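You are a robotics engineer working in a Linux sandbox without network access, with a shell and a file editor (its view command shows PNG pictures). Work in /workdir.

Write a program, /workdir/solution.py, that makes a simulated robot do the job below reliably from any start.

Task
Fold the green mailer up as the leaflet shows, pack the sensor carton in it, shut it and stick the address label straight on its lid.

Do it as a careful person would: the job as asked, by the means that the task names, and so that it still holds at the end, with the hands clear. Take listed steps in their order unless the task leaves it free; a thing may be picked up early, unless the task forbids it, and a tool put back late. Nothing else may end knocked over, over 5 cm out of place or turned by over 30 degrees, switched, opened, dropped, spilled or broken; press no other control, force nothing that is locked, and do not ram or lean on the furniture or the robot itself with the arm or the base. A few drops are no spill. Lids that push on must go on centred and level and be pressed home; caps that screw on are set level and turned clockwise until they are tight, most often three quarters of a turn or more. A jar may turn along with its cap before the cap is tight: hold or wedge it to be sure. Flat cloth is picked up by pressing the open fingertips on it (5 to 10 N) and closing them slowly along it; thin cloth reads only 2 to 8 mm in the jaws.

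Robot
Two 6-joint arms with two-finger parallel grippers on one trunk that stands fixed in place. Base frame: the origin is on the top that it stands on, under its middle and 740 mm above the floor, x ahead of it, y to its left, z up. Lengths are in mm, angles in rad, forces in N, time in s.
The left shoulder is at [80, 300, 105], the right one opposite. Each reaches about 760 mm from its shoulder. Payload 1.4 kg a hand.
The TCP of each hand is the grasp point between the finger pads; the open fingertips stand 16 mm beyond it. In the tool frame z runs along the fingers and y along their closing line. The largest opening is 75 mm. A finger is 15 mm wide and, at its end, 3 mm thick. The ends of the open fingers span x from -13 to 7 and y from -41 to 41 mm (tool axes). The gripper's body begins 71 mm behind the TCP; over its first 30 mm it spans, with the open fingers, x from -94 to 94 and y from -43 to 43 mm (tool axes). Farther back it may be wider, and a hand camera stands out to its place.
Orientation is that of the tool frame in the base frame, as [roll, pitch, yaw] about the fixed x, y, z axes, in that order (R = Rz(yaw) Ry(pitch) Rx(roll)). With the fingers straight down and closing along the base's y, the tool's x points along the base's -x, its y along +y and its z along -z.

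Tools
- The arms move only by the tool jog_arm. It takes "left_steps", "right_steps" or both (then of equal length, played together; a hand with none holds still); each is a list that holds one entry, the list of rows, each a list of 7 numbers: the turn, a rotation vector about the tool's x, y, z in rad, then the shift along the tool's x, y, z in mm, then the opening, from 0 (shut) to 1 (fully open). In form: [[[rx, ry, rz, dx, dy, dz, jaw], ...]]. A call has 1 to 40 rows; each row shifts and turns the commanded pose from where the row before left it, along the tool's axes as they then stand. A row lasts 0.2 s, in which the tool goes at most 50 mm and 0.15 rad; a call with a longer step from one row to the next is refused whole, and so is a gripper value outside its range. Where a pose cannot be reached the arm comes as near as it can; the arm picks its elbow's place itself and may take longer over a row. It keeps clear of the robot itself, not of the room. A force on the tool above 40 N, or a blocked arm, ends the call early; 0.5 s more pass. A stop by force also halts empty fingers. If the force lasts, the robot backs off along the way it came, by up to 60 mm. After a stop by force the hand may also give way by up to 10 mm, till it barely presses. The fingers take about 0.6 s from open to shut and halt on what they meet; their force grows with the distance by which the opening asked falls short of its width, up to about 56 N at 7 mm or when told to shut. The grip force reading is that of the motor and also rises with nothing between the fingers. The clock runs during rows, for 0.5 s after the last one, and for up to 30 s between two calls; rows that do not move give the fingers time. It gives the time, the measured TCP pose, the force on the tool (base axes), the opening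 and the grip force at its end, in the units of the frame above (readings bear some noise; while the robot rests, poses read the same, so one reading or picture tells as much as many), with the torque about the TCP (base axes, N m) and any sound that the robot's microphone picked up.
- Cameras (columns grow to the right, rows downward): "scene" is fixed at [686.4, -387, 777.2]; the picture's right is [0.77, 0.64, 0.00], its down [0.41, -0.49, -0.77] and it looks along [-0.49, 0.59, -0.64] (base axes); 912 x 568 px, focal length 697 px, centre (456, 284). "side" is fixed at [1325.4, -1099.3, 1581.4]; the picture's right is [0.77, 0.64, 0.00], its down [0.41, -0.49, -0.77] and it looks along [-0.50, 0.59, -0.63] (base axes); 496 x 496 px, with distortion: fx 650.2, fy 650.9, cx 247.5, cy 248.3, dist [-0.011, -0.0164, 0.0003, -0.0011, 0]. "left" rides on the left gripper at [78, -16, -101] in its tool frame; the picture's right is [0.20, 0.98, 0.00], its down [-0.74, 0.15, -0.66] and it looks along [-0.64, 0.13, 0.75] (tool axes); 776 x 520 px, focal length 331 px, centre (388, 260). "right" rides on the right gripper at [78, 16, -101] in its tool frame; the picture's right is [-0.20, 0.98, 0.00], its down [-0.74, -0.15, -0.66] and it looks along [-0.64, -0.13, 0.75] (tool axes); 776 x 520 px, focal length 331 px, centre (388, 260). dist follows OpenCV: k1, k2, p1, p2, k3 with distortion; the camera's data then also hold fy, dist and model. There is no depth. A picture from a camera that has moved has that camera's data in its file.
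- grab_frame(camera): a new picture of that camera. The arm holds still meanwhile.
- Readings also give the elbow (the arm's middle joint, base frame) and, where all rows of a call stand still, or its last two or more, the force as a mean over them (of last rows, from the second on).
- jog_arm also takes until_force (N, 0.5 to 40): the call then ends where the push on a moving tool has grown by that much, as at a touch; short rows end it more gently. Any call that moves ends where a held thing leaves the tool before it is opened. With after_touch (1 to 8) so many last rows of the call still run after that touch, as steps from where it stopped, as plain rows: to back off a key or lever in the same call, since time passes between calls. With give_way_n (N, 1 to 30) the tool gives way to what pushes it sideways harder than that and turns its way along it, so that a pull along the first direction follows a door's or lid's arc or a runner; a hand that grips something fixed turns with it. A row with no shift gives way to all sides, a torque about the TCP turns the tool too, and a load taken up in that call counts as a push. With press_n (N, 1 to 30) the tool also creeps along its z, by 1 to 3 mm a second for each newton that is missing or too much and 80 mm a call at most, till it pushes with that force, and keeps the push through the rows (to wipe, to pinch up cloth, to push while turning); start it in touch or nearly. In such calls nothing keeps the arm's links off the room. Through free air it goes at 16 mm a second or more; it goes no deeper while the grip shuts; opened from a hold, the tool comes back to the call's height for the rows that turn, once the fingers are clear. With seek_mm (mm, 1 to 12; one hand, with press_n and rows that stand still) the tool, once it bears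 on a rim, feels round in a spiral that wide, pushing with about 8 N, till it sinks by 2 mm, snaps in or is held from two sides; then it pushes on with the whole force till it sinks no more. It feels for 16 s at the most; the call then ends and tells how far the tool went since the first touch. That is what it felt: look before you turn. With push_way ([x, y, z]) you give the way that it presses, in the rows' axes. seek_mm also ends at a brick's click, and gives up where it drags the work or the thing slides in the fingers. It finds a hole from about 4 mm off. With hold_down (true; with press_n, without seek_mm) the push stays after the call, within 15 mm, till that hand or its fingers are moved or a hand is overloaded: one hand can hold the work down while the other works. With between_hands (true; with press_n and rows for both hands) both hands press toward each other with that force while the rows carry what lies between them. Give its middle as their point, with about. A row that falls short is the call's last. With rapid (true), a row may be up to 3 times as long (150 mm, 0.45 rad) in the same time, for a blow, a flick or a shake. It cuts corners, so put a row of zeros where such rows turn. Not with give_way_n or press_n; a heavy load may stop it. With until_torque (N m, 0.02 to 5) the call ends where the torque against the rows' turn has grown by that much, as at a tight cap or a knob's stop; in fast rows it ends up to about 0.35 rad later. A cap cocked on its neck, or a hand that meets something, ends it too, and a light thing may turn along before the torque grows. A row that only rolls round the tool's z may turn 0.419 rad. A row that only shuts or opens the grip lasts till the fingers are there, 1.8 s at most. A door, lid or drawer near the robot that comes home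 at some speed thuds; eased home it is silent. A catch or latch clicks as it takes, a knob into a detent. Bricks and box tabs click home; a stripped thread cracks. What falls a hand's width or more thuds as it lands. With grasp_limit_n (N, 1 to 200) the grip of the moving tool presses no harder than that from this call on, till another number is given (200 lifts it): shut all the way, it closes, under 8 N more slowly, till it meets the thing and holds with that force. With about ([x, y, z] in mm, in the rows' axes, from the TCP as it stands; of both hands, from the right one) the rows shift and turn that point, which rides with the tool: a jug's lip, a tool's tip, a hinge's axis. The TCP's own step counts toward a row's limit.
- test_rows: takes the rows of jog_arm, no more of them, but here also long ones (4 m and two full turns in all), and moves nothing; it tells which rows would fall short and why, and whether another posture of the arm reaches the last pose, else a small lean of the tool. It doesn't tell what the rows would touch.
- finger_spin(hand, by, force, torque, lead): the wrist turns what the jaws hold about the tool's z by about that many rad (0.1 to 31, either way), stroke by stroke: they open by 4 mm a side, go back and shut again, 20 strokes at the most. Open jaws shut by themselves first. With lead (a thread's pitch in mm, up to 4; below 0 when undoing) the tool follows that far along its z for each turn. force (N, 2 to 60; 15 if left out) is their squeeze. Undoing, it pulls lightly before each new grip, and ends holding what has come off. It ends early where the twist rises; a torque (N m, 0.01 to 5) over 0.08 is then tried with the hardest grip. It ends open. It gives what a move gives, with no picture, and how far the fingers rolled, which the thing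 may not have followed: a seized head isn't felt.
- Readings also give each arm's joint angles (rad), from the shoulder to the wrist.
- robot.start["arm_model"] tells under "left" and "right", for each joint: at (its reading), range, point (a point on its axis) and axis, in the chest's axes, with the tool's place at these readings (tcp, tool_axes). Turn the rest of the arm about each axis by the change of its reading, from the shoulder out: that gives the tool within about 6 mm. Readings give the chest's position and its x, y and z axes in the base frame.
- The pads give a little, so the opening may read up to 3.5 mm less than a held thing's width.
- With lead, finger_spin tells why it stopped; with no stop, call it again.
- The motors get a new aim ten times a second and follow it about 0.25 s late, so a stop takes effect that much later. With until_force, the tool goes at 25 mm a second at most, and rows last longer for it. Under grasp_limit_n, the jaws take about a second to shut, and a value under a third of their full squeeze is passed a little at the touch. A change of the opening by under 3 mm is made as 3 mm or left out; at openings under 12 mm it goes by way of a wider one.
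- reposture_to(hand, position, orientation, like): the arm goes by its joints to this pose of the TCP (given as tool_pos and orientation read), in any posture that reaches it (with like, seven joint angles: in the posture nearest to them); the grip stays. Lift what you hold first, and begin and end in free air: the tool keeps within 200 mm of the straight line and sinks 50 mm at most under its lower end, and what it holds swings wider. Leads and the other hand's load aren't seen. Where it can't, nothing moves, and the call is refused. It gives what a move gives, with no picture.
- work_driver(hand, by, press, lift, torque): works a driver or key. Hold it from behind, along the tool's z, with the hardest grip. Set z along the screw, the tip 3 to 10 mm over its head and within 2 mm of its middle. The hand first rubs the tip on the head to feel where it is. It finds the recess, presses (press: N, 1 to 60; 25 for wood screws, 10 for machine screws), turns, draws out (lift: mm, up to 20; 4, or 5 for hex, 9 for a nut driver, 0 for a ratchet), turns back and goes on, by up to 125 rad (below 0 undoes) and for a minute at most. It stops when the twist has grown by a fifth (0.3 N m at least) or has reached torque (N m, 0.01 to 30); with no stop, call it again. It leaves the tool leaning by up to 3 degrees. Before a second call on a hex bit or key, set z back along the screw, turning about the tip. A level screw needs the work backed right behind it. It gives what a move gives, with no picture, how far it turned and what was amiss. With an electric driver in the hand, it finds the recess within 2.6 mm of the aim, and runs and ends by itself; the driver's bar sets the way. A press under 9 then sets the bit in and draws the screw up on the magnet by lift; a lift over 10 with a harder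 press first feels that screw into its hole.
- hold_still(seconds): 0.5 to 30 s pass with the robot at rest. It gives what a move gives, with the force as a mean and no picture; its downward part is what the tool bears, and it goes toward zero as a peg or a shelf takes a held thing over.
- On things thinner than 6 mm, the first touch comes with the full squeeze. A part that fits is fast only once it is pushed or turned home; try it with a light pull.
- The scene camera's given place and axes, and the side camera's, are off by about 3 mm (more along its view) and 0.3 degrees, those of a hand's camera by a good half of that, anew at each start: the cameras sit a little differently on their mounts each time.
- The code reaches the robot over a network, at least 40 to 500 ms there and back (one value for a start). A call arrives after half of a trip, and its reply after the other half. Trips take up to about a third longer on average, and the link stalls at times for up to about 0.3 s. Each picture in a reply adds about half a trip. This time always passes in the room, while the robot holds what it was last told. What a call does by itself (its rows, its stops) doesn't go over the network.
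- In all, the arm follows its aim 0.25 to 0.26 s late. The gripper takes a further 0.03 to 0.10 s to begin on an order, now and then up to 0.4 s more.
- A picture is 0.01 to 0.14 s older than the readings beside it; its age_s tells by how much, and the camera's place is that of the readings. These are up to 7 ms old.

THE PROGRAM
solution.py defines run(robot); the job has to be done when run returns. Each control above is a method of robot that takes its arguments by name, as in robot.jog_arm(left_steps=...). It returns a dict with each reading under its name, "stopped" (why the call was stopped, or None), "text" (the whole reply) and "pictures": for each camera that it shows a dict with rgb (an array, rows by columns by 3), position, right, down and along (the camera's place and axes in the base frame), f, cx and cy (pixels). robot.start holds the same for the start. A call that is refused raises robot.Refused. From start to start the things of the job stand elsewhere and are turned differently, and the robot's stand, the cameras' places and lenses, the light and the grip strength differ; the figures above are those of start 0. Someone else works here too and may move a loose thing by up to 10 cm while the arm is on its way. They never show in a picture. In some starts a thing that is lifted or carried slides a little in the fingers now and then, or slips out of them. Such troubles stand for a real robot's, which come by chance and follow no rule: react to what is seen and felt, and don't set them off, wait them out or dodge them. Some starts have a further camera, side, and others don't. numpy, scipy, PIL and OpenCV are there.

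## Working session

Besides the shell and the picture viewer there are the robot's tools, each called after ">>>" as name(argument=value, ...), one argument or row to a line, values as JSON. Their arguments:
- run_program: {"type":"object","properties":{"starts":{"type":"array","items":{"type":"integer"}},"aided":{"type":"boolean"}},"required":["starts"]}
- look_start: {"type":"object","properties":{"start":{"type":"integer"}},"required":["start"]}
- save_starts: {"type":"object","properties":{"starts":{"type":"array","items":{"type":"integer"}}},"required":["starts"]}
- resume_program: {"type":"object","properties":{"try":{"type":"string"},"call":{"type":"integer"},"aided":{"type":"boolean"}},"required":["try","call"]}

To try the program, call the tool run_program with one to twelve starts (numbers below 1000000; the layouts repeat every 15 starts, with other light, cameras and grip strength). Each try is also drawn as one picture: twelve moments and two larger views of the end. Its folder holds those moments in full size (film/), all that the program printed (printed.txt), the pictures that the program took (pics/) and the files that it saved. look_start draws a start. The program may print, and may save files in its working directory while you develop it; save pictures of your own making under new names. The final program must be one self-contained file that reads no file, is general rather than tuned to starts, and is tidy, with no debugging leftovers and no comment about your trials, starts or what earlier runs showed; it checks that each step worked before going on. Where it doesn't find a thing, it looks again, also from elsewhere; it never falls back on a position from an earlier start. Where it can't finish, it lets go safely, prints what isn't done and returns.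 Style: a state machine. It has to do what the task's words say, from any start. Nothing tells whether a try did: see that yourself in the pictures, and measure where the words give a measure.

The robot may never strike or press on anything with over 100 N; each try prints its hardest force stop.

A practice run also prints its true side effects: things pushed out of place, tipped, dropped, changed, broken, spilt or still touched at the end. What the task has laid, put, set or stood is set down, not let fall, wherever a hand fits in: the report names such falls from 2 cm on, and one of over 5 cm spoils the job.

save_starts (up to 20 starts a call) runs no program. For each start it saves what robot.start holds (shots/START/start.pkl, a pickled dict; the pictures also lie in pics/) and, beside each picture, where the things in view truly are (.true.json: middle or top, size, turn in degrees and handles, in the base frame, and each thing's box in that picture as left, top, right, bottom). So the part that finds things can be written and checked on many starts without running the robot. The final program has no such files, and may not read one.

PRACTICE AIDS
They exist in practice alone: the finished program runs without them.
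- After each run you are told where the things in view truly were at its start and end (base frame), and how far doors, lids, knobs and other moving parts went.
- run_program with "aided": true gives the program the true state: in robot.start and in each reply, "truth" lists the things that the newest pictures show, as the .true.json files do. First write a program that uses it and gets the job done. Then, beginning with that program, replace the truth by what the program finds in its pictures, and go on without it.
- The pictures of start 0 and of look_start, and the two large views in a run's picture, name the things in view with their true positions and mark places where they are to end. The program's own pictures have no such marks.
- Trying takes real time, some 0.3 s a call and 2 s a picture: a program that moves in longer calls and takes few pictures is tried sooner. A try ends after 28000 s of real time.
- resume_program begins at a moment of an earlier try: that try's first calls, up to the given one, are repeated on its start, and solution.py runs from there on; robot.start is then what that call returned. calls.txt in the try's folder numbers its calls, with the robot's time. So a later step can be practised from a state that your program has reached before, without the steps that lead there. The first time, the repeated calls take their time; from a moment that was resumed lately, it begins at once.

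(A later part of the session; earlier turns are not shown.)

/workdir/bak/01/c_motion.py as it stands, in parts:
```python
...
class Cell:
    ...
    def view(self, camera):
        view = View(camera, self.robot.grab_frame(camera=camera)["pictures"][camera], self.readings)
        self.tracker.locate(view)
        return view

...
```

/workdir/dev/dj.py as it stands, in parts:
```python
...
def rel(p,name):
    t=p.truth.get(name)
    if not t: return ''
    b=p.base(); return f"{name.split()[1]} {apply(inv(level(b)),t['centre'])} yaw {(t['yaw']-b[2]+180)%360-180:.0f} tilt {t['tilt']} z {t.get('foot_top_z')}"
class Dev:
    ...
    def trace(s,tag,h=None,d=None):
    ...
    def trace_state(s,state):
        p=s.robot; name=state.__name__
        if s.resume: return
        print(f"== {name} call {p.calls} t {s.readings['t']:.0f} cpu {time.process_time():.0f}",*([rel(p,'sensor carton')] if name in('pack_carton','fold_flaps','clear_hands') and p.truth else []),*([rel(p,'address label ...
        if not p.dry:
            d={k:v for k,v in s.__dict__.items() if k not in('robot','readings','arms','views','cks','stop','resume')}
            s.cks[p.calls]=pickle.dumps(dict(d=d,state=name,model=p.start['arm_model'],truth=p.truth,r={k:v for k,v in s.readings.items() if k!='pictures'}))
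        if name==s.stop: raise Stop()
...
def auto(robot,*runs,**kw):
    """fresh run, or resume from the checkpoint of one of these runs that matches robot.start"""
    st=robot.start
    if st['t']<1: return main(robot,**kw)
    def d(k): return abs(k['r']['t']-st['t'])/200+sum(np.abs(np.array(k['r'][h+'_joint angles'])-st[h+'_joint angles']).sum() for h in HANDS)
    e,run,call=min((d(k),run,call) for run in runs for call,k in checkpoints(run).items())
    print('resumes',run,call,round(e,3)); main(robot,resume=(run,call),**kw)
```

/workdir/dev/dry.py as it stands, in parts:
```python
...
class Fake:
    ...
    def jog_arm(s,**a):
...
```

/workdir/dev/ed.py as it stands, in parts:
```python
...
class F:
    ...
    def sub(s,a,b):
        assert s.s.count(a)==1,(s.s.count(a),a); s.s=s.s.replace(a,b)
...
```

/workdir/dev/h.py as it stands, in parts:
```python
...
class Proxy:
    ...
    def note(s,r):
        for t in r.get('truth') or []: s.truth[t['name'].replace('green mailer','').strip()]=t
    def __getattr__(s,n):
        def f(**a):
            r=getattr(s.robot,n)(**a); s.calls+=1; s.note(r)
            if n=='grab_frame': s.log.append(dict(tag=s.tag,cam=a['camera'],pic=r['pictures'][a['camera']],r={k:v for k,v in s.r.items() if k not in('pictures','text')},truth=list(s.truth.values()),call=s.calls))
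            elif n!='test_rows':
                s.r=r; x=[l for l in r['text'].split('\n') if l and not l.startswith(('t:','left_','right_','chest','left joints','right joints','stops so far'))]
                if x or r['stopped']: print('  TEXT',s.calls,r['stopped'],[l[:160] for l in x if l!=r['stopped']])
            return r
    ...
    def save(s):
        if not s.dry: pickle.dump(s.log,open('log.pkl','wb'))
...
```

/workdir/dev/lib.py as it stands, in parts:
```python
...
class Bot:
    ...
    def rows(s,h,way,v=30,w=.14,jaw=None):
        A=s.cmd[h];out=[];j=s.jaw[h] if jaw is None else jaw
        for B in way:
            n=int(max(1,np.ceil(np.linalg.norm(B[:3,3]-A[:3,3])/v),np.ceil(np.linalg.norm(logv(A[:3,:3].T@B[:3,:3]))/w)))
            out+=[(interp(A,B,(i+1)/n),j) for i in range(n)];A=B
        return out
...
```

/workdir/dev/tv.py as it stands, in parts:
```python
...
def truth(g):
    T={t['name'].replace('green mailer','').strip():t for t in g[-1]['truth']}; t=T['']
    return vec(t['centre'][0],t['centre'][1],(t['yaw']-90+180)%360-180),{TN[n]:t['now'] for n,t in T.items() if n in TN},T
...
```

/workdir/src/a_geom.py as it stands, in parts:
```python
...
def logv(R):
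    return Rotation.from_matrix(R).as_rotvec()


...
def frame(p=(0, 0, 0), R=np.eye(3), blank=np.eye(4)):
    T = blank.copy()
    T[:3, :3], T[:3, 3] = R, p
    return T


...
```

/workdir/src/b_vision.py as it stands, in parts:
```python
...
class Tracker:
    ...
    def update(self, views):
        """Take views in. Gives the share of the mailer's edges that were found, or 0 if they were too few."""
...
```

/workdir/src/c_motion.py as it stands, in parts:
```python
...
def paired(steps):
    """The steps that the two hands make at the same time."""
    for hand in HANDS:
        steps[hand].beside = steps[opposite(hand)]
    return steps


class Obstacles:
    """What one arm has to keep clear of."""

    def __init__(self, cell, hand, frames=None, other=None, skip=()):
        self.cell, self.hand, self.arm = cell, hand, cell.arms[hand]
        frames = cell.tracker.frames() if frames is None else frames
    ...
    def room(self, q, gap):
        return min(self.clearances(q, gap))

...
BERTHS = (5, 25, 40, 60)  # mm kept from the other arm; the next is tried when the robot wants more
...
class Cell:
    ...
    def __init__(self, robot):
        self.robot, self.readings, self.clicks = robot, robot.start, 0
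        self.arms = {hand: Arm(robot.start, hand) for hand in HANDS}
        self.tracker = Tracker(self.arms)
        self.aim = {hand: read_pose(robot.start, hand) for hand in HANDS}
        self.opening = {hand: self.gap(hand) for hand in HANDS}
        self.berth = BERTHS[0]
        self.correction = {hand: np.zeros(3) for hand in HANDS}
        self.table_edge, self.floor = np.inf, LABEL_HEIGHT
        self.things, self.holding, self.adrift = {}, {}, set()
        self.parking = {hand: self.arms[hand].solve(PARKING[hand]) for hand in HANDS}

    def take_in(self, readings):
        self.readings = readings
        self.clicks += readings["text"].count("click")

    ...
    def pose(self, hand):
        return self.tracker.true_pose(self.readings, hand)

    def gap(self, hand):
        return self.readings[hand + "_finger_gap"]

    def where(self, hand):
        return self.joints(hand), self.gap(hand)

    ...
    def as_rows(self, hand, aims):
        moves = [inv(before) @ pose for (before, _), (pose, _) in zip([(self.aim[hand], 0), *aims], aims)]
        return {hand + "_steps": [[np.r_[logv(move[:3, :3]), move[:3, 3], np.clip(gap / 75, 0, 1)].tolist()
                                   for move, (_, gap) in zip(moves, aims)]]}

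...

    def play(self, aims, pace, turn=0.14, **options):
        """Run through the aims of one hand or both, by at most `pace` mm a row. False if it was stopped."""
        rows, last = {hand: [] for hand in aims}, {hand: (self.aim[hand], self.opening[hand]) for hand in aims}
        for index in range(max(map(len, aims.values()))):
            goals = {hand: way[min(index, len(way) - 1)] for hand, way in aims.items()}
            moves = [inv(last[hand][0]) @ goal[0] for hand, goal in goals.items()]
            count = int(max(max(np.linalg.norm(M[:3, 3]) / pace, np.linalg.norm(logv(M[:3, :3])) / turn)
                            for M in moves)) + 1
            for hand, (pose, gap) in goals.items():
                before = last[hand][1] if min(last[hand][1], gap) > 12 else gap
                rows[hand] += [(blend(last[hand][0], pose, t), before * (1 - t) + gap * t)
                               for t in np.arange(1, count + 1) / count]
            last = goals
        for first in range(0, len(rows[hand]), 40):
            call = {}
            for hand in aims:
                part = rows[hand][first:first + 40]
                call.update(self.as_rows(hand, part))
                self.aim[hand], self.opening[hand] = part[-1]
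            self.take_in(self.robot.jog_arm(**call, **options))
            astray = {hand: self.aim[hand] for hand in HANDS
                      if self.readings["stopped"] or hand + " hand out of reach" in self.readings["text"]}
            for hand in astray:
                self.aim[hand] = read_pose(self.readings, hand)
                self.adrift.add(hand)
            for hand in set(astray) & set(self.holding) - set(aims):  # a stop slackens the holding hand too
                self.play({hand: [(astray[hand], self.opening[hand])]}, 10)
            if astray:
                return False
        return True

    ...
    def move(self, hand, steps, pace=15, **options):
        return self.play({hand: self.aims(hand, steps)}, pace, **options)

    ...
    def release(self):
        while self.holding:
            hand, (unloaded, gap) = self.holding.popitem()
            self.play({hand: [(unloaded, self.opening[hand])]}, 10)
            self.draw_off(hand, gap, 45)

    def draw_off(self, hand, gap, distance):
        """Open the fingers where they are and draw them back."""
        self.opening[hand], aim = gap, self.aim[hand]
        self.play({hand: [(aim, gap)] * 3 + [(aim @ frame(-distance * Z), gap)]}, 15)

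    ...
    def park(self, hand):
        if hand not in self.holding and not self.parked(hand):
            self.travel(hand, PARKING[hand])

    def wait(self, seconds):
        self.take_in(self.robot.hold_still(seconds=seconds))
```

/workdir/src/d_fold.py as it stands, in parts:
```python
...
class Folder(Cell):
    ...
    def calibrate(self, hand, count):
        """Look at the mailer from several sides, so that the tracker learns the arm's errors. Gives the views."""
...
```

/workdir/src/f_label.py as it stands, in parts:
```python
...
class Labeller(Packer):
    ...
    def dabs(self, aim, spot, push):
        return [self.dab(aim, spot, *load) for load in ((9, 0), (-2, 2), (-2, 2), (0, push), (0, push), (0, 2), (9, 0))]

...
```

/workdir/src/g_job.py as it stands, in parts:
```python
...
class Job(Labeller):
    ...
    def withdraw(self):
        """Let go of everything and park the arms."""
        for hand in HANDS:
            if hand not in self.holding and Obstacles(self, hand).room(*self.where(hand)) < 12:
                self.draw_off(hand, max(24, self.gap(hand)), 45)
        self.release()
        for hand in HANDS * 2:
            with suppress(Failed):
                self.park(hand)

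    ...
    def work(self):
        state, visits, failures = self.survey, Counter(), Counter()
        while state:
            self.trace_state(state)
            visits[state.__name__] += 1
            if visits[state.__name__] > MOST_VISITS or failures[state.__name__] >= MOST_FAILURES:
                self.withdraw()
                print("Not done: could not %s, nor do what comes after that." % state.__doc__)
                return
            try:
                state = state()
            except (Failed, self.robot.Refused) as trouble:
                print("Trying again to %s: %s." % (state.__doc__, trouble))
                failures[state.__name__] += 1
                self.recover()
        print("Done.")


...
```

```bash
cd /workdir; cat dev/ed.py; sed -n 1,140p src/d_fold.py
```

```text
"""edit helpers"""
class F:
    def __init__(s,n): s.n='/workdir/src/'+n; s.s=open(s.n).read()
    def __enter__(s): return s
    def __exit__(s,t,*a):
        if t is None: open(s.n,'w').write(s.s)
    def sub(s,a,b):
        assert s.s.count(a)==1,(s.s.count(a),a); s.s=s.s.replace(a,b)
    def all(s,a,b):
        assert a in s.s,a; s.s=s.s.replace(a,b)
    def cut(s,a,b,new=''):
        i=s.s.index(a); j=s.s.index(b,i+1) if b else len(s.s); s.s=s.s[:i]+new+s.s[j:]
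from c_motion import *
from contextlib import suppress
from functools import lru_cache, partial


# ---------------------------------------------------------------- working the card

LID_BACK = 8  # degrees by which the lid is kept leaning back
GRIP = 48    # N
EAR_STAGES = (-25, 0, 35, 70, 105, 145)
WORKER = {1: RIGHT, -1: LEFT}
WINGS = {hand: ("wing", side) for side, hand in WORKER.items()}
LOCKED = {"outer": 90, "top": 86, "inner": 94, "front ear": 90, "back ear": 90}
SPRUNG = {"outer": 52, "top": 50, "inner": 60, "front ear": 86, "back ear": 85}
KEEPS = 0.6  # share of a fold that stays after it has been held for some seconds


@lru_cache(maxsize=500)
def frames_at(x, y, yaw, *angles):
    return panel_frames(frame((x, y, 0), rot(Z, yaw)), dict(zip(CREASES, angles)))


class Folder(Cell):
    """Ways to watch the mailer, and to lift, grip, drag and fold its panels."""

    def __init__(self, robot):
        super().__init__(robot)
        self.views, self.riders = [], {}

    def posed(self, folds=(), place=None):
        """The panels' frames with some creases, or the mailer's place, changed."""
        folds = dict(folds)
        return frames_at(*(self.tracker["base"] if place is None else place),
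                         *(folds.get(name, self.tracker.angle(name)) for name in CREASES))

    def expect(self, folds=(), sigma=6.0, shift=3.0, place=None):
        """Tell the tracker what a move should have done."""
        for name, angle in dict(folds).items():
            if name not in self.tracker.fixed:
                self.tracker.reset(name, angle, sigma)
        if place is not None:
            self.tracker["base"][:] = place
        self.tracker.loosen("base", [shift, shift, shift / 2])

    def view(self, camera, covering=()):
        picture = self.robot.grab_frame(camera=camera)["pictures"][camera]
        riders = [apply(self.tracker.base(), corners) for corners in self.riders.values()]
        return self.tracker.prepare(View(camera, picture, self.readings), [*self.things.values(), *riders, *covering])

    def look(self, *hands, covering=()):
        """Bring the tracker up to date with the scene camera and these hands' cameras."""
        self.views = [self.view(camera, covering) for camera in (*hands, "scene")]
        if not self.tracker.update(self.views) and len(self.tracker.matched) >= 60:
            raise Failed("lost sight of the mailer")

    def viewpoints(self, hand, target, distances, steepness, room=30, most_tilt=50):
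        """Up to 40 poses from which a hand's camera looks down at a point, with joint angles and way of looking."""
        random, obstacles = np.random.default_rng(0), Obstacles(self, hand, other=self.where(opposite(hand)))
        side, found = 1 if hand == LEFT else -1, []
        eye, gaze = vec(78, -16 * side, -101), unit((-0.35, 0.07 * side, 0.93))
        for first, tilt, second in random.random((4000, 3)) * (360, most_tilt, 360):
            R = rot(Z, first) @ rot(Y, 180 + tilt) @ rot(Z, second)
            if -(R @ gaze)[2] > sin(steepness) and len(found) < 40:
                pose = placed(target - R @ gaze * random.uniform(*distances), R, eye)
                q = self.arms[hand].solve(pose)
                if self.arms[hand].margin(q) > 0.15 and obstacles.room(q, 0) > room:
                    found.append((pose, q, R @ gaze))
        return found

    def calibrate(self, hand, count):
        """Look at the mailer from several sides, so that the tracker learns the arm's errors. Gives the views."""
        self.park(opposite(hand))
        poses, used = self.viewpoints(hand, apply(self.tracker.base(), -15 * X), (210, 310), 38), [self.joints(hand)]
        views = []
        for index in range(count if poses else 0):
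            gaps = [min(np.linalg.norm((q - old) * (1, 1, 1, 1, 1, 0.6)) for old in used) for _, q, _ in poses]
            pose, q, _ = poses[np.argmax(gaps) if index else np.argmin(gaps)]
            used.append(q)
            self.travel(hand, pose)
            self.look(hand)
            views.append(self.views[0])
        return views

    def view_from_above(self, point, distances=(230, 300)):
        """Pictures of a point by the nearer hand, from a new side: one, or none if it can't get there."""
        hand = LEFT if point[1] > 0 else RIGHT
        self.park(opposite(hand))
        poses = [(np.abs(q - self.joints(hand)).max(), pose)
                 for pose, q, _ in self.viewpoints(hand, point, distances, 65)]
        if not poses:
            return []
        self.travel(hand, min(poses, key=lambda entry: (entry[0] < 0.3, entry[0]))[1])
        return [self.view(hand)]

    def seek(self, what, finder, views):
        """A thing's place and the view that shows it: one of these, else by following hints and searching the table."""
        spots, hints = list(cuboid((130, 300), range(-520, 521, 260), [40])), []
        spots.sort(key=lambda spot: np.linalg.norm(spot - self.tracker.base()[:3, 3]))
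        while spots:
            for view in views:
                self.tracker.hide_robot(view)
                place, sure = finder(view)
                if sure:
                    return place, view
                if place is not None and sum(np.linalg.norm(place[:2] - hint) < 80 for hint in hints) < 3:
                    hints.append(place[:2])
                    spots.insert(0, vec(*place[:2], 40))
            views = self.view_from_above(spots.pop(0))
        raise Failed("did not find " + what)

    def arrive(self, hand, steps):
        first, planned = next(iter(steps)), self.tracker["base"].copy()
        self.travel(hand, first.pose, first.gap)
        self.look(hand)
        if np.abs((self.tracker["base"] - planned) * (1, 1, 2)).max() > 16:
            raise Failed("the mailer is not where it was")

    def approach(self, what, steps_of, options):
        """Choose a plan for one hand, go to its first step and look from there."""
        try:
            for self.berth in BERTHS:
                hand, details = self.choose(what, steps_of, options)
                self.park(opposite(hand))
                with suppress(Crowded):
                    self.arrive(hand, steps_of(*details))
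                    if self.passes(hand, self.aims(hand, [step for step in steps_of(*details) if not step.beside])):
                        self.trace(what, hand, details)
                        return hand, details
            raise Failed("found no room between the arms to " + what)
        finally:
            self.berth = BERTHS[0]

    def press_steps(self, spot, heading, pitch, roll):
        """The shut fingers come down on a spot of the base."""
        base = self.tracker.base()
        R = base[:3, :3] @ aimed(heading, pitch, roll)
        down = placed(apply(base, (*spot, CARD + 3 * cos(pitch))), R, TIP)
        return [Step(frame(20 * Z - R[:, 2] * 25) @ down), Step(frame(4 * Z) @ down),
                *[Step(frame(-2 * Z) @ down, force=-2 * Z)] * 3, Step(down, force=-7 * Z)]
```

```bash
cd /workdir/dev; cat > /tmp/e1.py <<'E'
from ed import F
with F('c_motion.py') as f:
    f.sub('''        for first in range(0, len(rows[hand]), 40):
            call = {}
            for hand in aims:
                part = rows[hand][first:first + 40]
                call.update(self.as_rows(hand, part))
                self.aim[hand], self.opening[hand] = part[-1]
            self.take_in(self.robot.jog_arm(**call, **options))
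            astray = {hand: self.aim[hand] for hand in HANDS
                      if self.readings["stopped"] or hand + " hand out of reach" in self.readings["text"]}
''','''        for first in range(0, len(rows[hand]), self.most_rows):
            call = {}
            for hand in aims:
                part = rows[hand][first:first + self.most_rows]
                call.update(self.as_rows(hand, part))
                self.aim[hand], self.opening[hand] = part[-1]
            ended = self.jog(**call, **options)
            astray = {hand: self.aim[hand] for hand in HANDS
                      if not ended or hand + " hand out of reach" in self.readings["text"]}
''')
    f.sub('''    def play(self, aims, pace''','''    def jog(self, **call):
        """False if the call was stopped or broken off."""
        try:
            self.take_in(self.robot.jog_arm(**call))
            return not self.readings["stopped"]
        except self.robot.Refused:
            self.wait(0.5)
            return False

    def play(self, aims, pace''')
    f.sub('''        self.berth = BERTHS[0]
        self.correction''','''        self.berth, self.most_rows = BERTHS[0], 40
        self.correction''')
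with F('g_job.py') as f:
    f.sub('''        for hand in HANDS:
            if hand not in self.holding and Obstacles(self, hand).room(*self.where(hand)) < 12:
                self.draw_off(hand, max(24, self.gap(hand)), 45)
        self.release()
        for hand in HANDS * 2:
            with suppress(Failed):
                self.park(hand)
''','''        for hand in HANDS:
            if hand not in self.holding and Obstacles(self, hand).room(*self.where(hand)) < 12:
                with suppress(*self.troubles):
                    self.draw_off(hand, max(24, self.gap(hand)), 45)
        with suppress(*self.troubles):
            self.release()
        for hand in HANDS * 2:
            with suppress(*self.troubles):
                self.park(hand)
''')
    f.sub('''            with suppress(Failed):
                self.calibrate(hand, 1)''','''            with suppress(*self.troubles):
                self.calibrate(hand, 1)''')
    f.sub("except (Failed, self.robot.Refused) as trouble:","except self.troubles as trouble:")
with F('c_motion.py') as f:
    f.sub('''        self.arms = {hand: Arm(robot.start''','''        self.troubles = Failed, robot.Refused
        self.arms = {hand: Arm(robot.start''')
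E
PYTHONPATH=. python3 /tmp/e1.py
python3 - <<'E'
import re
s=open('/workdir/dev/h.py').read()
s=s.replace("            r=getattr(s.robot,n)(**a); s.calls+=1; s.note(r)\n","""            t0=time.time(); rows=len((a.get('left_steps') or a.get('right_steps') or [[]])[0])
            try: r=getattr(s.robot,n)(**a)
            finally:
                if not s.dry: open('times.txt','a').write(f"{s.calls+1} {n} rows {rows} t {s.r['t']:.1f} real {time.time()-t0:.1f}\\n")
            s.calls+=1; s.note(r)
""")
open('/workdir/dev/h.py','w').write(s)
s=open('/workdir/dev/dj.py').read()
s=s.replace("('robot','readings','arms','views','cks','stop','resume')","('robot','readings','arms','views','cks','stop','resume','troubles')")
open('/workdir/dev/dj.py','w').write(s)
E
cat > exp.py <<'E'
from dj import *
def go(c):
    p=c.robot; T0=time.time(); c.most_rows=4
    def lab(tag): print(tag,rel(p,'address label'),f'real {time.time()-T0:.0f}',flush=True)
    c.wait(0.5); lab('hold'); c.wait(0.5); lab('hold')
    c.play({LEFT:[(frame(20*Z)@c.aim[LEFT],c.opening[LEFT])]},10); lab('left up')
    c.play({RIGHT:[(frame(20*Z)@c.aim[RIGHT],c.opening[RIGHT])]},10); lab('right up')
    c.view('scene'); lab('pic'); c.view('left'); c.view('right'); c.view('side') if 'side' in p.start['pictures'] else 0
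    print(json.dumps(p.truth['address label']))
    c.wait(0.5); lab('hold')
def run(robot): auto(robot,'064_start123',go=go)
E
grep -n '^== ' ../runs/064_start123/trace.txt | tail -4; sed -n '460,481p' ../runs/064_start123/calls.txt
```

```text
239:== press_home call 449 t 1039 cpu 105
240:== take_label call 449 t 1039 cpu 105
245:== stick_label call 462 t 1073 cpu 108
250:== press_label call 479 t 1116 cpu 111 label [ 5.6 21.1 59. ] yaw 92 tilt 2 z [57.0, 61.0]
460 1067.3 s jog_arm
461 1068.7 s jog_arm
462 1073.1 s jog_arm
463 1079.4 s jog_arm
464 1081.0 s jog_arm
465 1082.0 s jog_arm
466 1083.1 s jog_arm
467 1084.4 s test_rows
468 1088.3 s jog_arm
469 1088.6 s grab_frame
470 1089.1 s grab_frame
471 1091.1 s test_rows
472 1097.4 s jog_arm
473 1098.4 s jog_arm
474 1099.5 s jog_arm
475 1104.1 s jog_arm
476 1105.7 s jog_arm
477 1108.8 s jog_arm
478 1112.8 s jog_arm
479 1115.8 s jog_arm
480 1116.4 s test_rows
481 1123.0 s test_rows
```

>>> resume_program(
  try="064_start123",
  call=479,
  aided=true,
)

```text
start 123: the program ran to its end; ended at 1124 s after 8 calls; force stops 1, the hardest at 40 N; side effects: none; picture: runs/065_start123/film.png
truly, at the start (base frame, mm): green mailer middle [219.0, 241.0, 2.0], turned 64.0 degrees; sensor carton middle [130.0, -105.0, 16.0], turned 91.0 degrees; green mailer inside top [215.0, 243.0, 3.0], turned 64.0 degrees; address label middle [112.0, 565.0, 75.0], turned 91.0 degrees; green mailer right front ear middle [343.0, 302.0, 2.0], turned to -0.0 degrees (shut 90.0, open 0.0); green mailer right outer wall middle [271.0, 346.0, 2.0], turned to -0.0 degrees (shut 90.0, open 0.0); green mailer right wall top middle [285.0, 376.0, 2.0], turned to 0.0 degrees (shut 90.0, open 0.0); green mailer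 front wall middle [295.0, 203.0, 2.0], turned to 0.0 degrees (shut 90.0, open 0.0); green mailer right inner wall middle [299.0, 404.0, 2.0], turned to 0.0 degrees (shut 90.0, open 0.0); green mailer right back ear middle [192.0, 377.0, 2.0], turned to 0.0 degrees (shut 90.0, open 0.0); green mailer left front ear middle [245.0, 105.0, 2.0], turned to -0.0 degrees (shut 90.0, open 0.0); green mailer back wall middle [142.0, 279.0, 2.0], turned to -0.0 degrees (shut 90.0, open 0.0); green mailer left outer wall middle [167.0, 136.0, 2.0], turned to -0.0 degrees (shut 90.0, open 0.0); green mailer right lid wing middle [109.0, 405.0, 2.0], turned to 0.0 degrees (shut 90.0, open 0.0); green mailer left wall top middle [152.0, 107.0, 2.0], turned to 0.0 degrees (shut 90.0, open 0.0); green mailer left back ear middle [94.0, 180.0, 2.0], turned to 0.0 degrees (shut 90.0, open 0.0)
truly, at the end (base frame, mm): green mailer middle [334.0, -35.0, 2.0], turned -91.0 degrees; sensor carton middle [335.0, -35.0, 19.0], turned 89.0 degrees; address label middle [328.0, -56.0, 59.0], turned -89.0 degrees; green mailer lid middle [334.0, -35.0, 57.0], turned to 91.2 degrees (shut 90.0, open 0.0); green mailer right wall top middle [332.0, -120.0, 59.0], turned to 93.8 degrees (shut 90.0, open 0.0); green mailer front wall middle [277.0, -34.0, 30.0], turned to 89.2 degrees (shut 90.0, open 0.0); green mailer tuck flap middle [280.0, -34.0, 29.0], turned to 88.6 degrees (shut 90.0, open 0.0); green mailer right lid wing middle [333.0, -112.0, 36.0], turned to 88.9 degrees (shut 90.0, open 0.0); green mailer right inner wall middle [332.0, -116.0, 31.0], turned to 85.5 degrees (shut 90.0, open 0.0); green mailer right outer wall middle [332.0, -123.0, 31.0], turned to 89.5 degrees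 (shut 90.0, open 0.0); green mailer right back ear middle [363.0, -120.0, 29.0], turned to 89.5 degrees (shut 90.0, open 0.0); green mailer back wall middle [389.0, -36.0, 31.0], turned to 91.2 degrees (shut 90.0, open 0.0); green mailer right front ear middle [300.0, -119.0, 30.0], turned to 89.5 degrees (shut 90.0, open 0.0); green mailer left wall top middle [335.0, 50.0, 59.0], turned to 94.8 degrees (shut 90.0, open 0.0); green mailer left front ear middle [303.0, 51.0, 30.0], turned to 89.5 degrees (shut 90.0, open 0.0); green mailer left lid wing middle [335.0, 43.0, 36.0], turned to 88.9 degrees (shut 90.0, open 0.0)
truly, parts that move: green mailer right front ear turns from 90 (shut) to 0 (open) degrees: -0 at the start, -6.9 to 163.4 on the way, 89.5 at the end; green mailer right outer wall turns from 90 (shut) to 0 (open) degrees: -0 at the start, -0 to 90.4 on the way, 89.5 at the end; green mailer right wall top turns from 90 (shut) to 0 (open) degrees: 0 at the start, 0 to 98.4 on the way, 93.8 at the end; green mailer front wall turns from 90 (shut) to 0 (open) degrees: 0 at the start, 0 to 139.8 on the way, 89.2 at the end; green mailer right inner wall turns from 90 (shut) to 0 (open) degrees: 0 at the start, -0.1 to 111.1 on the way, 85.5 at the end; green mailer right back ear turns from 90 (shut) to 0 (open) degrees: 0 at the start, -28.1 to 151.4 on the way, 89.5 at the end; green mailer left front ear turns from 90 (shut) to 0 (open) degrees: -0 at the start, -6.9 to 161.3 on the way, 89.5 at the end; green mailer back wall turns from 90 (shut) to 0 (open) degrees: -0 at the start, -0.2 to 148.3 on the way, 91.2 at the end
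resumes 064_start123 479 0.0
```

```bash
cd /workdir/runs/065_start123; cat times.txt; cat trace.txt | cut -c1-600; ls pics
```

```text
480 hold_still rows 0 t 1115.8 real 88.9
481 hold_still rows 0 t 1117.3 real 73.7
482 jog_arm rows 2 t 1118.6 real 79.5
483 jog_arm rows 2 t 1119.8 real 84.3
484 grab_frame rows 0 t 1121.1 real 40.1
485 grab_frame rows 0 t 1121.1 real 39.7
486 grab_frame rows 0 t 1121.1 real 37.3
487 hold_still rows 0 t 1121.1 real 102.7
hold label [ 5.6 21.1 59. ] yaw 92 tilt 2 z [57.0, 61.0] real 89
hold label [ 5.6 21.1 59. ] yaw 92 tilt 2 z [57.0, 61.0] real 163
left up label [ 5.6 21.1 59. ] yaw 92 tilt 2 z [57.0, 61.0] real 242
right up label [ 5.6 21.1 59. ] yaw 92 tilt 2 z [57.0, 61.0] real 326
pic label [ 5.6 21.1 59. ] yaw 92 tilt 2 z [57.0, 61.0] real 367
{"name": "address label", "centre": [328.0, -56.0, 59.0], "size": [62.0, 94.0, 0.0], "yaw": -89.0, "tilt": 2, "foot_top_z": [57.0, 61.0]}
hold label [ 5.6 21.1 59. ] yaw 92 tilt 2 z [57.0, 61.0] real 546
540_scene.json
540_scene.png
541_left.json
541_left.png
542_right.json
542_right.png
```

```bash
cd /workdir; cat dev/mont.py | head -20; python3 -c "
from PIL import Image
a=[Image.open(f'runs/065_start123/pics/{n}.png') for n in ('540_scene','541_left','542_right')]
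m=Image.new('RGB',(1552,1088)); m.paste(a[0],(0,0)); m.paste(a[1],(0,568)); m.paste(a[2],(776,568)); m.save('v/m.png')"
```

```text
import sys,pickle,cv2,numpy as np,glob
def mont(ims,cols,w,out,tags=None):
    T=[]
    for i,im in enumerate(ims):
        h=int(w*520/776); s=min(w/im.shape[1],h/im.shape[0]); t=np.zeros((h,w,3),np.uint8)
        r=cv2.resize(im,None,fx=s,fy=s,interpolation=cv2.INTER_AREA if s<1 else cv2.INTER_CUBIC); t[:r.shape[0],:r.shape[1]]=r[:h,:w]
        cv2.putText(t,str(tags[i] if tags else i),(4,16),0,.55,(0,255,255),1,cv2.LINE_AA); T.append(t)
    while len(T)%cols: T.append(T[0]*0)
    cv2.imwrite(out,np.vstack([np.hstack(T[i:i+cols]) for i in range(0,len(T),cols)]))
def last(k=-1): return sorted(glob.glob('/workdir/runs/*'))[k]
class Pic(dict):
    def __missing__(s,k): return cv2.imread(s['file'])[...,::-1].copy()
def folder(d): return d if d.startswith('/') else glob.glob('/workdir/runs/'+(d.replace('_','_start') if '_' in d and 'start' not in d else d+'*'))[0]
def load(d=None):
    d=folder(d or last()); L=pickle.load(open(d+'/log.pkl','rb'))
    if L and 'rgb' not in L[0]['pic']:
        F=sorted(glob.glob(d+'/pics/*.png'),key=lambda f:int(f.split('/')[-1].split('_')[0]))[-len(L):]
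        for l,f in zip(L,F): assert l['cam'] in f.split('/')[-1]; l['pic']=Pic(l['pic'],file=f)
    return L
if __name__=='__main__':
```

View /workdir/v/m.png

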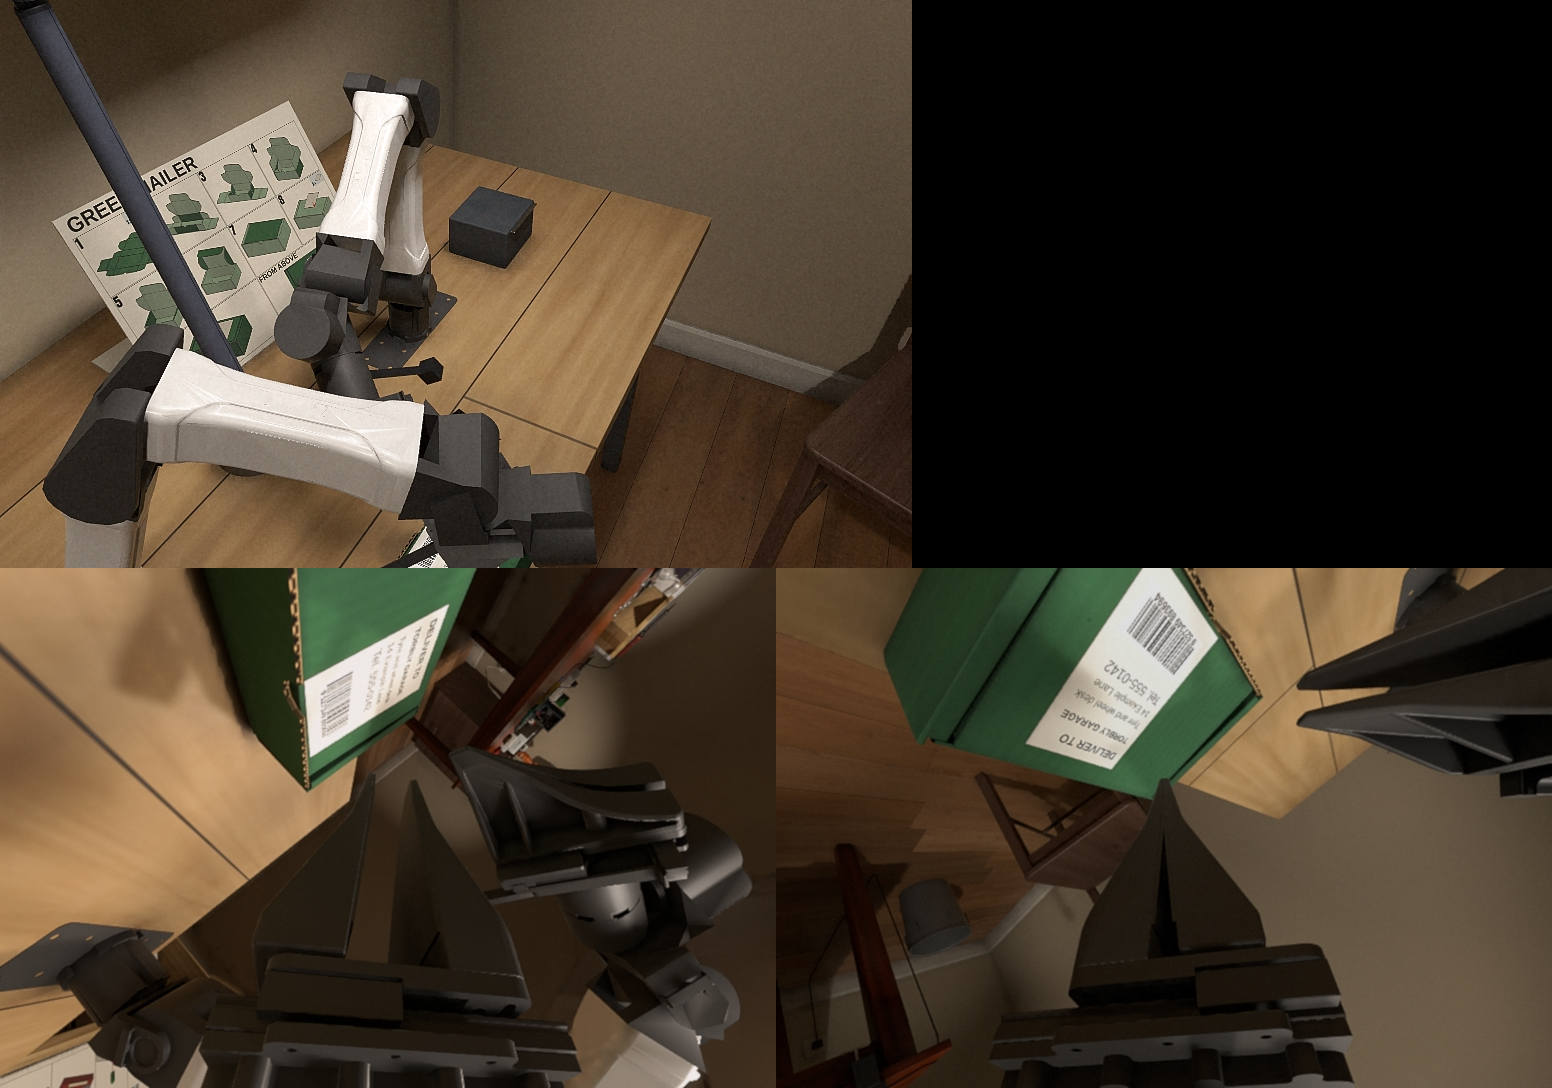

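```bash
cd /workdir/dev; cat > exp.py <<'E'
from dj import *
def go(c):
    p=c.robot; T0=time.time(); c.most_rows=10
    def lab(tag): print(tag,rel(p,'address label'),f"t {c.readings['t']:.1f} real {time.time()-T0:.0f}",flush=True)
    aim=min(product((-45,-60,-75),(50,60),(-135,-115,-155)),key=lambda a:np.linalg.norm(logv(c.dab(a,(0,0),0).pose[:3,:3].T@c.pose(RIGHT)[:3,:3])))
    print(aim)
    c.play({LEFT:[(c.aim[LEFT]@frame(-70*Z),c.opening[LEFT])]},40); lab('left back')
    for spot in [(20,0),(39,0),(39,21),(39,-21),(20,21),(20,-21),(0,0),(0,21),(0,-21),(-20,21),(-20,-21),(-39,0),(-39,21),(-39,-21)]:
        c.move(RIGHT,c.dabs(aim,spot,7),20); lab(str(spot)); c.trace('dab',RIGHT)
        if time.time()-T0>1300: break
    c.wait(0.5); lab('hold')
def run(robot): auto(robot,'064_start123',go=go)
E
```

```text
(no output)
```

>>> resume_program(
  try="064_start123",
  call=479,
  aided=true,
)

```text
start 123: the program ran to its end; ended at 1154 s after 16 calls; force stops 0; side effects: none; picture: runs/066_start123/film.png
truly, at the start (base frame, mm): green mailer middle [219.0, 241.0, 2.0], turned 64.0 degrees; sensor carton middle [130.0, -105.0, 16.0], turned 91.0 degrees; green mailer inside top [215.0, 243.0, 3.0], turned 64.0 degrees; address label middle [112.0, 565.0, 75.0], turned 91.0 degrees; green mailer right front ear middle [343.0, 302.0, 2.0], turned to -0.0 degrees (shut 90.0, open 0.0); green mailer right outer wall middle [271.0, 346.0, 2.0], turned to -0.0 degrees (shut 90.0, open 0.0); green mailer right wall top middle [285.0, 376.0, 2.0], turned to 0.0 degrees (shut 90.0, open 0.0); green mailer front wall middle [295.0, 203.0, 2.0], turned to 0.0 degrees (shut 90.0, open 0.0); green mailer right inner wall middle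 [299.0, 404.0, 2.0], turned to 0.0 degrees (shut 90.0, open 0.0); green mailer right back ear middle [192.0, 377.0, 2.0], turned to 0.0 degrees (shut 90.0, open 0.0); green mailer left front ear middle [245.0, 105.0, 2.0], turned to -0.0 degrees (shut 90.0, open 0.0); green mailer back wall middle [142.0, 279.0, 2.0], turned to -0.0 degrees (shut 90.0, open 0.0); green mailer left outer wall middle [167.0, 136.0, 2.0], turned to -0.0 degrees (shut 90.0, open 0.0); green mailer right lid wing middle [109.0, 405.0, 2.0], turned to 0.0 degrees (shut 90.0, open 0.0); green mailer left wall top middle [152.0, 107.0, 2.0], turned to 0.0 degrees (shut 90.0, open 0.0); green mailer left back ear middle [94.0, 180.0, 2.0], turned to 0.0 degrees (shut 90.0, open 0.0)
truly, at the end (base frame, mm): address label middle [328.0, -56.0, 59.0], turned -89.0 degrees; green mailer lid middle [334.0, -35.0, 57.0], turned to 91.1 degrees (shut 90.0, open 0.0); green mailer back wall middle [389.0, -35.0, 31.0], turned to 91.3 degrees (shut 90.0, open 0.0); green mailer right wall top middle [332.0, -120.0, 59.0], turned to 93.6 degrees (shut 90.0, open 0.0); green mailer right lid wing middle [333.0, -112.0, 36.0], turned to 88.9 degrees (shut 90.0, open 0.0); green mailer right inner wall middle [332.0, -116.0, 31.0], turned to 85.7 degrees (shut 90.0, open 0.0); green mailer right outer wall middle [332.0, -123.0, 31.0], turned to 89.5 degrees (shut 90.0, open 0.0); green mailer tuck flap middle [280.0, -34.0, 29.0], turned to 88.5 degrees (shut 90.0, open 0.0); green mailer front wall middle [276.0, -34.0, 30.0], turned to 89.2 degrees (shut 90.0, open 0.0); green mailer left lid wing middle [335.0, 43.0, 36.0], turned to 88.9 degrees (shut 90.0, open 0.0); green mailer left wall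 top middle [335.0, 50.0, 59.0], turned to 94.5 degrees (shut 90.0, open 0.0); green mailer left inner wall middle [334.0, 47.0, 31.0], turned to 84.7 degrees (shut 90.0, open 0.0); green mailer left outer wall middle [335.0, 54.0, 31.0], turned to 89.5 degrees (shut 90.0, open 0.0)
truly, parts that move: green mailer right front ear turns from 90 (shut) to 0 (open) degrees: -0 at the start, -0 to -0 on the way, -0 at the end; green mailer right outer wall turns from 90 (shut) to 0 (open) degrees: -0 at the start, -0 to 89.5 on the way, 89.5 at the end; green mailer right wall top turns from 90 (shut) to 0 (open) degrees: 0 at the start, 0 to 93.8 on the way, 93.6 at the end; green mailer front wall turns from 90 (shut) to 0 (open) degrees: 0 at the start, 0 to 89.2 on the way, 89.2 at the end; green mailer right inner wall turns from 90 (shut) to 0 (open) degrees: 0 at the start, 0 to 85.7 on the way, 85.7 at the end; green mailer right back ear turns from 90 (shut) to 0 (open) degrees: 0 at the start, 0 to 0 on the way, 0 at the end; green mailer left front ear turns from 90 (shut) to 0 (open) degrees: -0 at the start, -0 to -0 on the way, -0 at the end; green mailer back wall turns from 90 (shut) to 0 (open) degrees: -0 at the start, -0 to 91.3 on the way, 91.3 at the end
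resumes 064_start123 479 0.0
```

```bash
cd /workdir/runs/066_start123; cat times.txt; cat trace.txt | cut -c1-200
```

```text
480 jog_arm rows 2 t 1115.8 real 85.5
481 jog_arm rows 9 t 1117.2 real 104.3
482 jog_arm rows 7 t 1119.8 real 3.2
483 jog_arm rows 8 t 1122.1 real 3.7
484 jog_arm rows 9 t 1124.5 real 4.0
485 jog_arm rows 9 t 1127.2 real 3.1
486 jog_arm rows 9 t 1129.8 real 3.1
487 jog_arm rows 8 t 1132.5 real 4.8
488 jog_arm rows 8 t 1134.9 real 5.5
489 jog_arm rows 9 t 1137.4 real 5.9
490 jog_arm rows 9 t 1140.0 real 5.5
491 jog_arm rows 9 t 1142.7 real 4.1
492 jog_arm rows 8 t 1145.3 real 3.3
493 jog_arm rows 8 t 1147.8 real 3.1
494 jog_arm rows 9 t 1150.2 real 4.4
495 hold_still rows 0 t 1152.9 real 1.6
(-75, 50, -135)
left back label [ 5.6 21.1 59. ] yaw 92 tilt 2 z [57.0, 61.0] t 1117.2 real 86
(20, 0) label [ 5.6 21.1 59. ] yaw 92 tilt 2 z [57.0, 61.0] t 1119.8 real 190
  dab r [22.3 21.8 67.4] F[ 1.  1. -0.] gap 0.0/16 w+=89 LI=91 TU=89 w-=89 | [334. -35. 179.] 0 c481
(39, 0) label [ 5.6 21.1 59. ] yaw 92 tilt 2 z [57.0, 61.0] t 1122.1 real 193
  dab r [40.6 21.5 67.6] F[ 0.  0. -1.] gap 0.0/15 w+=89 LI=91 TU=89 w-=89 | [334. -35. 179.] 0 c482
(39, 21) label [ 5.6 21.1 59. ] yaw 92 tilt 2 z [57.0, 61.0] t 1124.5 real 197
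  dab r [41.7 41.8 67.6] F[-0. -0. -1.] gap 0.0/15 w+=89 LI=91 TU=89 w-=89 | [334. -35. 179.] 0 c483
(39, -21) label [ 5.6 21.1 59. ] yaw 92 tilt 2 z [57.0, 61.0] t 1127.2 real 201
  dab r [41.2  0.8 66.8] F[ 0. -1. -1.] gap 0.0/14 w+=89 LI=91 TU=89 w-=89 | [334. -35. 179.] 0 c484
(20, 21) label [ 5.6 21.1 59. ] yaw 92 tilt 2 z [57.0, 61.0] t 1129.8 real 204
  dab r [20.9 41.  68.3] F[-0.  1. -0.] gap 0.0/15 w+=89 LI=91 TU=89 w-=89 | [334. -35. 179.] 0 c485
(20, -21) label [ 5.6 21.1 59. ] yaw 92 tilt 2 z [56.0, 61.0] t 1132.5 real 207
  dab r [21.3 -0.1 68.3] F[-0. -1.  0.] gap 0.0/15 w+=89 LI=91 TU=89 w-=89 | [334. -35. 179.] 0 c486
(0, 0) label [ 5.6 21.1 59. ] yaw 92 tilt 2 z [57.0, 61.0] t 1134.9 real 212
  dab r [ 3.4 19.9 67.4] F[-0. -0. -1.] gap 0.0/15 w+=89 LI=91 TU=89 w-=89 | [334. -35. 179.] 0 c487
(0, 21) label [ 5.6 21.1 59. ] yaw 92 tilt 2 z [57.0, 61.0] t 1137.4 real 217
  dab r [ 2.6 41.3 69.5] F[1. 1. 1.] gap 0.0/15 w+=89 LI=91 TU=89 w-=89 | [334. -35. 179.] 0 c488
(0, -21) label [ 5.6 21.1 59. ] yaw 92 tilt 2 z [57.0, 61.0] t 1140.0 real 223
  dab r [ 1.  -1.3 70.2] F[ 0. -0.  0.] gap 0.0/15 w+=89 LI=91 TU=89 w-=89 | [334. -35. 179.] 0 c489
(-20, 21) label [ 5.6 21.1 59. ] yaw 92 tilt 2 z [57.0, 61.0] t 1142.7 real 229
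  dab r [-16.4  39.9  68.6] F[-1. -0. -1.] gap 0.0/15 w+=89 LI=91 TU=89 w-=89 | [334. -35. 179.] 0 c490
(-20, -21) label [ 5.6 21.1 59. ] yaw 92 tilt 2 z [57.0, 61.0] t 1145.3 real 233
  dab r [-17.6   0.2  68.8] F[-2.  0. -0.] gap 0.0/15 w+=89 LI=91 TU=89 w-=89 | [334. -35. 179.] 0 c491
(-39, 0) label [ 5.6 21.1 59. ] yaw 92 tilt 2 z [56.0, 61.0] t 1147.8 real 236
  dab r [-35.5  20.6  69.8] F[-3. -1.  0.] gap 0.0/15 w+=89 LI=91 TU=88 w-=89 | [334. -35. 179.] 0 c492
(-39, 21) label [ 5.6 21.1 59. ] yaw 92 tilt 2 z [57.0, 61.0] t 1150.2 real 239
  dab r [-36.9  40.7  69.2] F[-1. -1. -1.] gap 0.0/15 w+=89 LI=91 TU=88 w-=89 | [334. -35. 179.] 0 c493
(-39, -21) label [ 5.6 21.1 59. ] yaw 92 tilt 2 z [57.0, 61.0] t 1152.9 real 244
  dab r [-34.8  -0.7  67.1] F[-0.  0. -0.] gap 0.0/15 w+=89 LI=91 TU=88 w-=89 | [334. -35. 179.] 0 c494
hold label [ 5.6 21.1 59. ] yaw 92 tilt 2 z [57.0, 61.0] t 1154.2 real 245
```

```bash
cd /workdir; grep -n -B8 -A8 'not where it was' runs/064_start133/trace.txt | cut -c1-220; echo; grep -n -B8 -A10 'missed a panel' runs/064_start131/trace.txt | cut -c1-220
```

```text
183-  down r [25.7 84.2  5.4] F[ 1. -1. 10.] gap 9.2/7 o=90.2 t=81.8 i=98.6 BA=89.1 c360
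184-   look 98 r 168/182 1s err [ 1.9  1.8 -0.2]
185-== lock_sides call 366 t 730 cpu 82
186-== pack_carton call 366 t 730 cpu 82 carton [203. 159.  16.] yaw -90 tilt 0 z [0.0, 32.0]
187-   look 100 l 231/282 2s err [ 2.3  3.3 -0.3]
188-  found the carton right pics 102 103 [ 136.  -107.5   90. ] true ([134.0, -110.0, 16.0], 90.0)
189-   look 103 l 239/247 1s err [2.4 2.7 0.3]
190-  pack the carton (-15,1,-90,8,-4) l [206.5 105.7  81. ] F[ 0. -1.  1.] gap 75.0/0  | [ 338.    2. -179.] 0 c379
191:Trying again to pack the carton: the carton is not where it was.
192-   look 105 l 377/394 1s err [ 0.6  1.3 -0.5]
193-   look 107 r 318/339 1s err [ 1.   1.8 -0.3] w+-3
194-== pack_carton call 387 t 792 cpu 93 carton [218.9  51.2  16. ] yaw -90 tilt 0 z [0.0, 32.0]
195-  found the carton scene pics 109 109 [120.2 -53.2  90. ] true ([120.0, -53.0, 16.0], 91.0)
196-   look 109 l 310/319 1s err [ 1.1  1.8 -0.2] TU+4
197-  pack the carton (0,1,-90,8,-4) l [220.8  54.7  75.3] F[-1.  0.  1.] gap 75.0/0  | [ 338.    2. -179.] 0 c391
198-  gripped l [219.1  51.3  19.2] F[0. 0. 0.] gap 54.8/27  | [ 338.    2. -179.] 0 c395
199-   look 111 l 129/129 1s err [ 1.2  1.8 -0.2] TU+4

134-  around r [61.7 45.7 42.2] F[0. 0. 1.] gap 25.1/0 fe-=84 FR=83 o-=26 fe+=84 be-=84 BA=75 be+=82 | [ 290. -115. -180.] 0 c270
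135-  gripped r [62.1 44.8 41.9] F[ 0. -0.  0.] gap 2.5/47 fe-=84 FR=82 o-=26 fe+=84 be-=84 BA=75 be+=82 | [ 290. -115. -180.] 0 c271
136-  holds r [59.6 48.1 39.3] F[-0. -0. 15.] gap 2.5/47 fe-=84 FR=88 o-=26 fe+=84 be-=84 BA=75 be+=82 | [ 291. -113. -180.] 0 c273
137-== lock_sides call 273 t 587 cpu 67
138-   look 81 l 191/233 1s err [-3.5  1.4 -0.6] fe-+3 t--3 i-+3 be-+3 w-+16 BAD
139-  fold the back wall (((-180,-103),-15,-1),(0.4132874444586266),0) l [ -92.8 -141.5  121.8] F[2. 0. 1.] gap 25.1/0 fe-=84 FR=88 o-=26 fe+=84 be-=84 BA=75 be+=82 | [ 291. -113. -180.] 0 c278
140-  around l [ -89.7 -114.8  125.4] F[0. 7. 1.] gap 19.1/0 fe-=84 FR=88 o-=26 fe+=84 be-=84 BA=75 be+=82 | [ 296. -118.  176.] 0 c281
141-  gripped l [ -97.8 -113.   123.7] F[0. 6. 2.] gap 0.0/1 fe-=84 FR=88 o-=26 fe+=84 be-=84 BA=75 be+=82 w-=5 | [ 297. -119.  175.] 0 c282
142:Trying again to roll the side walls over and click them home: the fingers missed a panel.
143-   look 83 l 437/493 2s err [-4.2  2.1 -0. ] i-+4 w-+17 BAD
144-   look 85 r 325/369 1s err [-3.3  2.2  0.2] i-+3
145-== lock_sides call 295 t 637 cpu 73
146-   look 87 r 362/437 2s err [-3.2  2.   0.2] fe-+3 i-+3 be-+3
147-  take the mailer (((97.5,46),44,-1),) r [68.2 45.  73.5] F[0. 0. 1.] gap 25.1/0 fe-=84 FR=83 o-=26 fe+=84 be-=84 BA=74 be+=82 | [ 292. -115.  179.] 0 c298
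148-  around r [59.2 46.6 42.4] F[-0.  0.  1.] gap 25.1/0 fe-=84 FR=83 o-=26 fe+=84 be-=84 BA=74 be+=82 | [ 292. -115.  179.] 0 c301
149-  gripped r [60.4 46.4 41.2] F[ 0. -0.  1.] gap 2.5/58 fe-=84 FR=82 o-=26 fe+=84 be-=84 BA=74 be+=82 | [ 293. -115.  179.] 0 c302
150-  holds r [58.3 49.2 37.6] F[-1.  1. 17.] gap 2.5/58 fe-=84 FR=88 o-=26 fe+=84 be-=84 BA=75 be+=82 | [ 293. -112. -180.] 0 c305
151-== lock_sides call 305 t 656 cpu 76
152-   look 89 l 201/252 3s err [-2.4  1.1 -0.3] fe-+3 i-+3 be-+4
```

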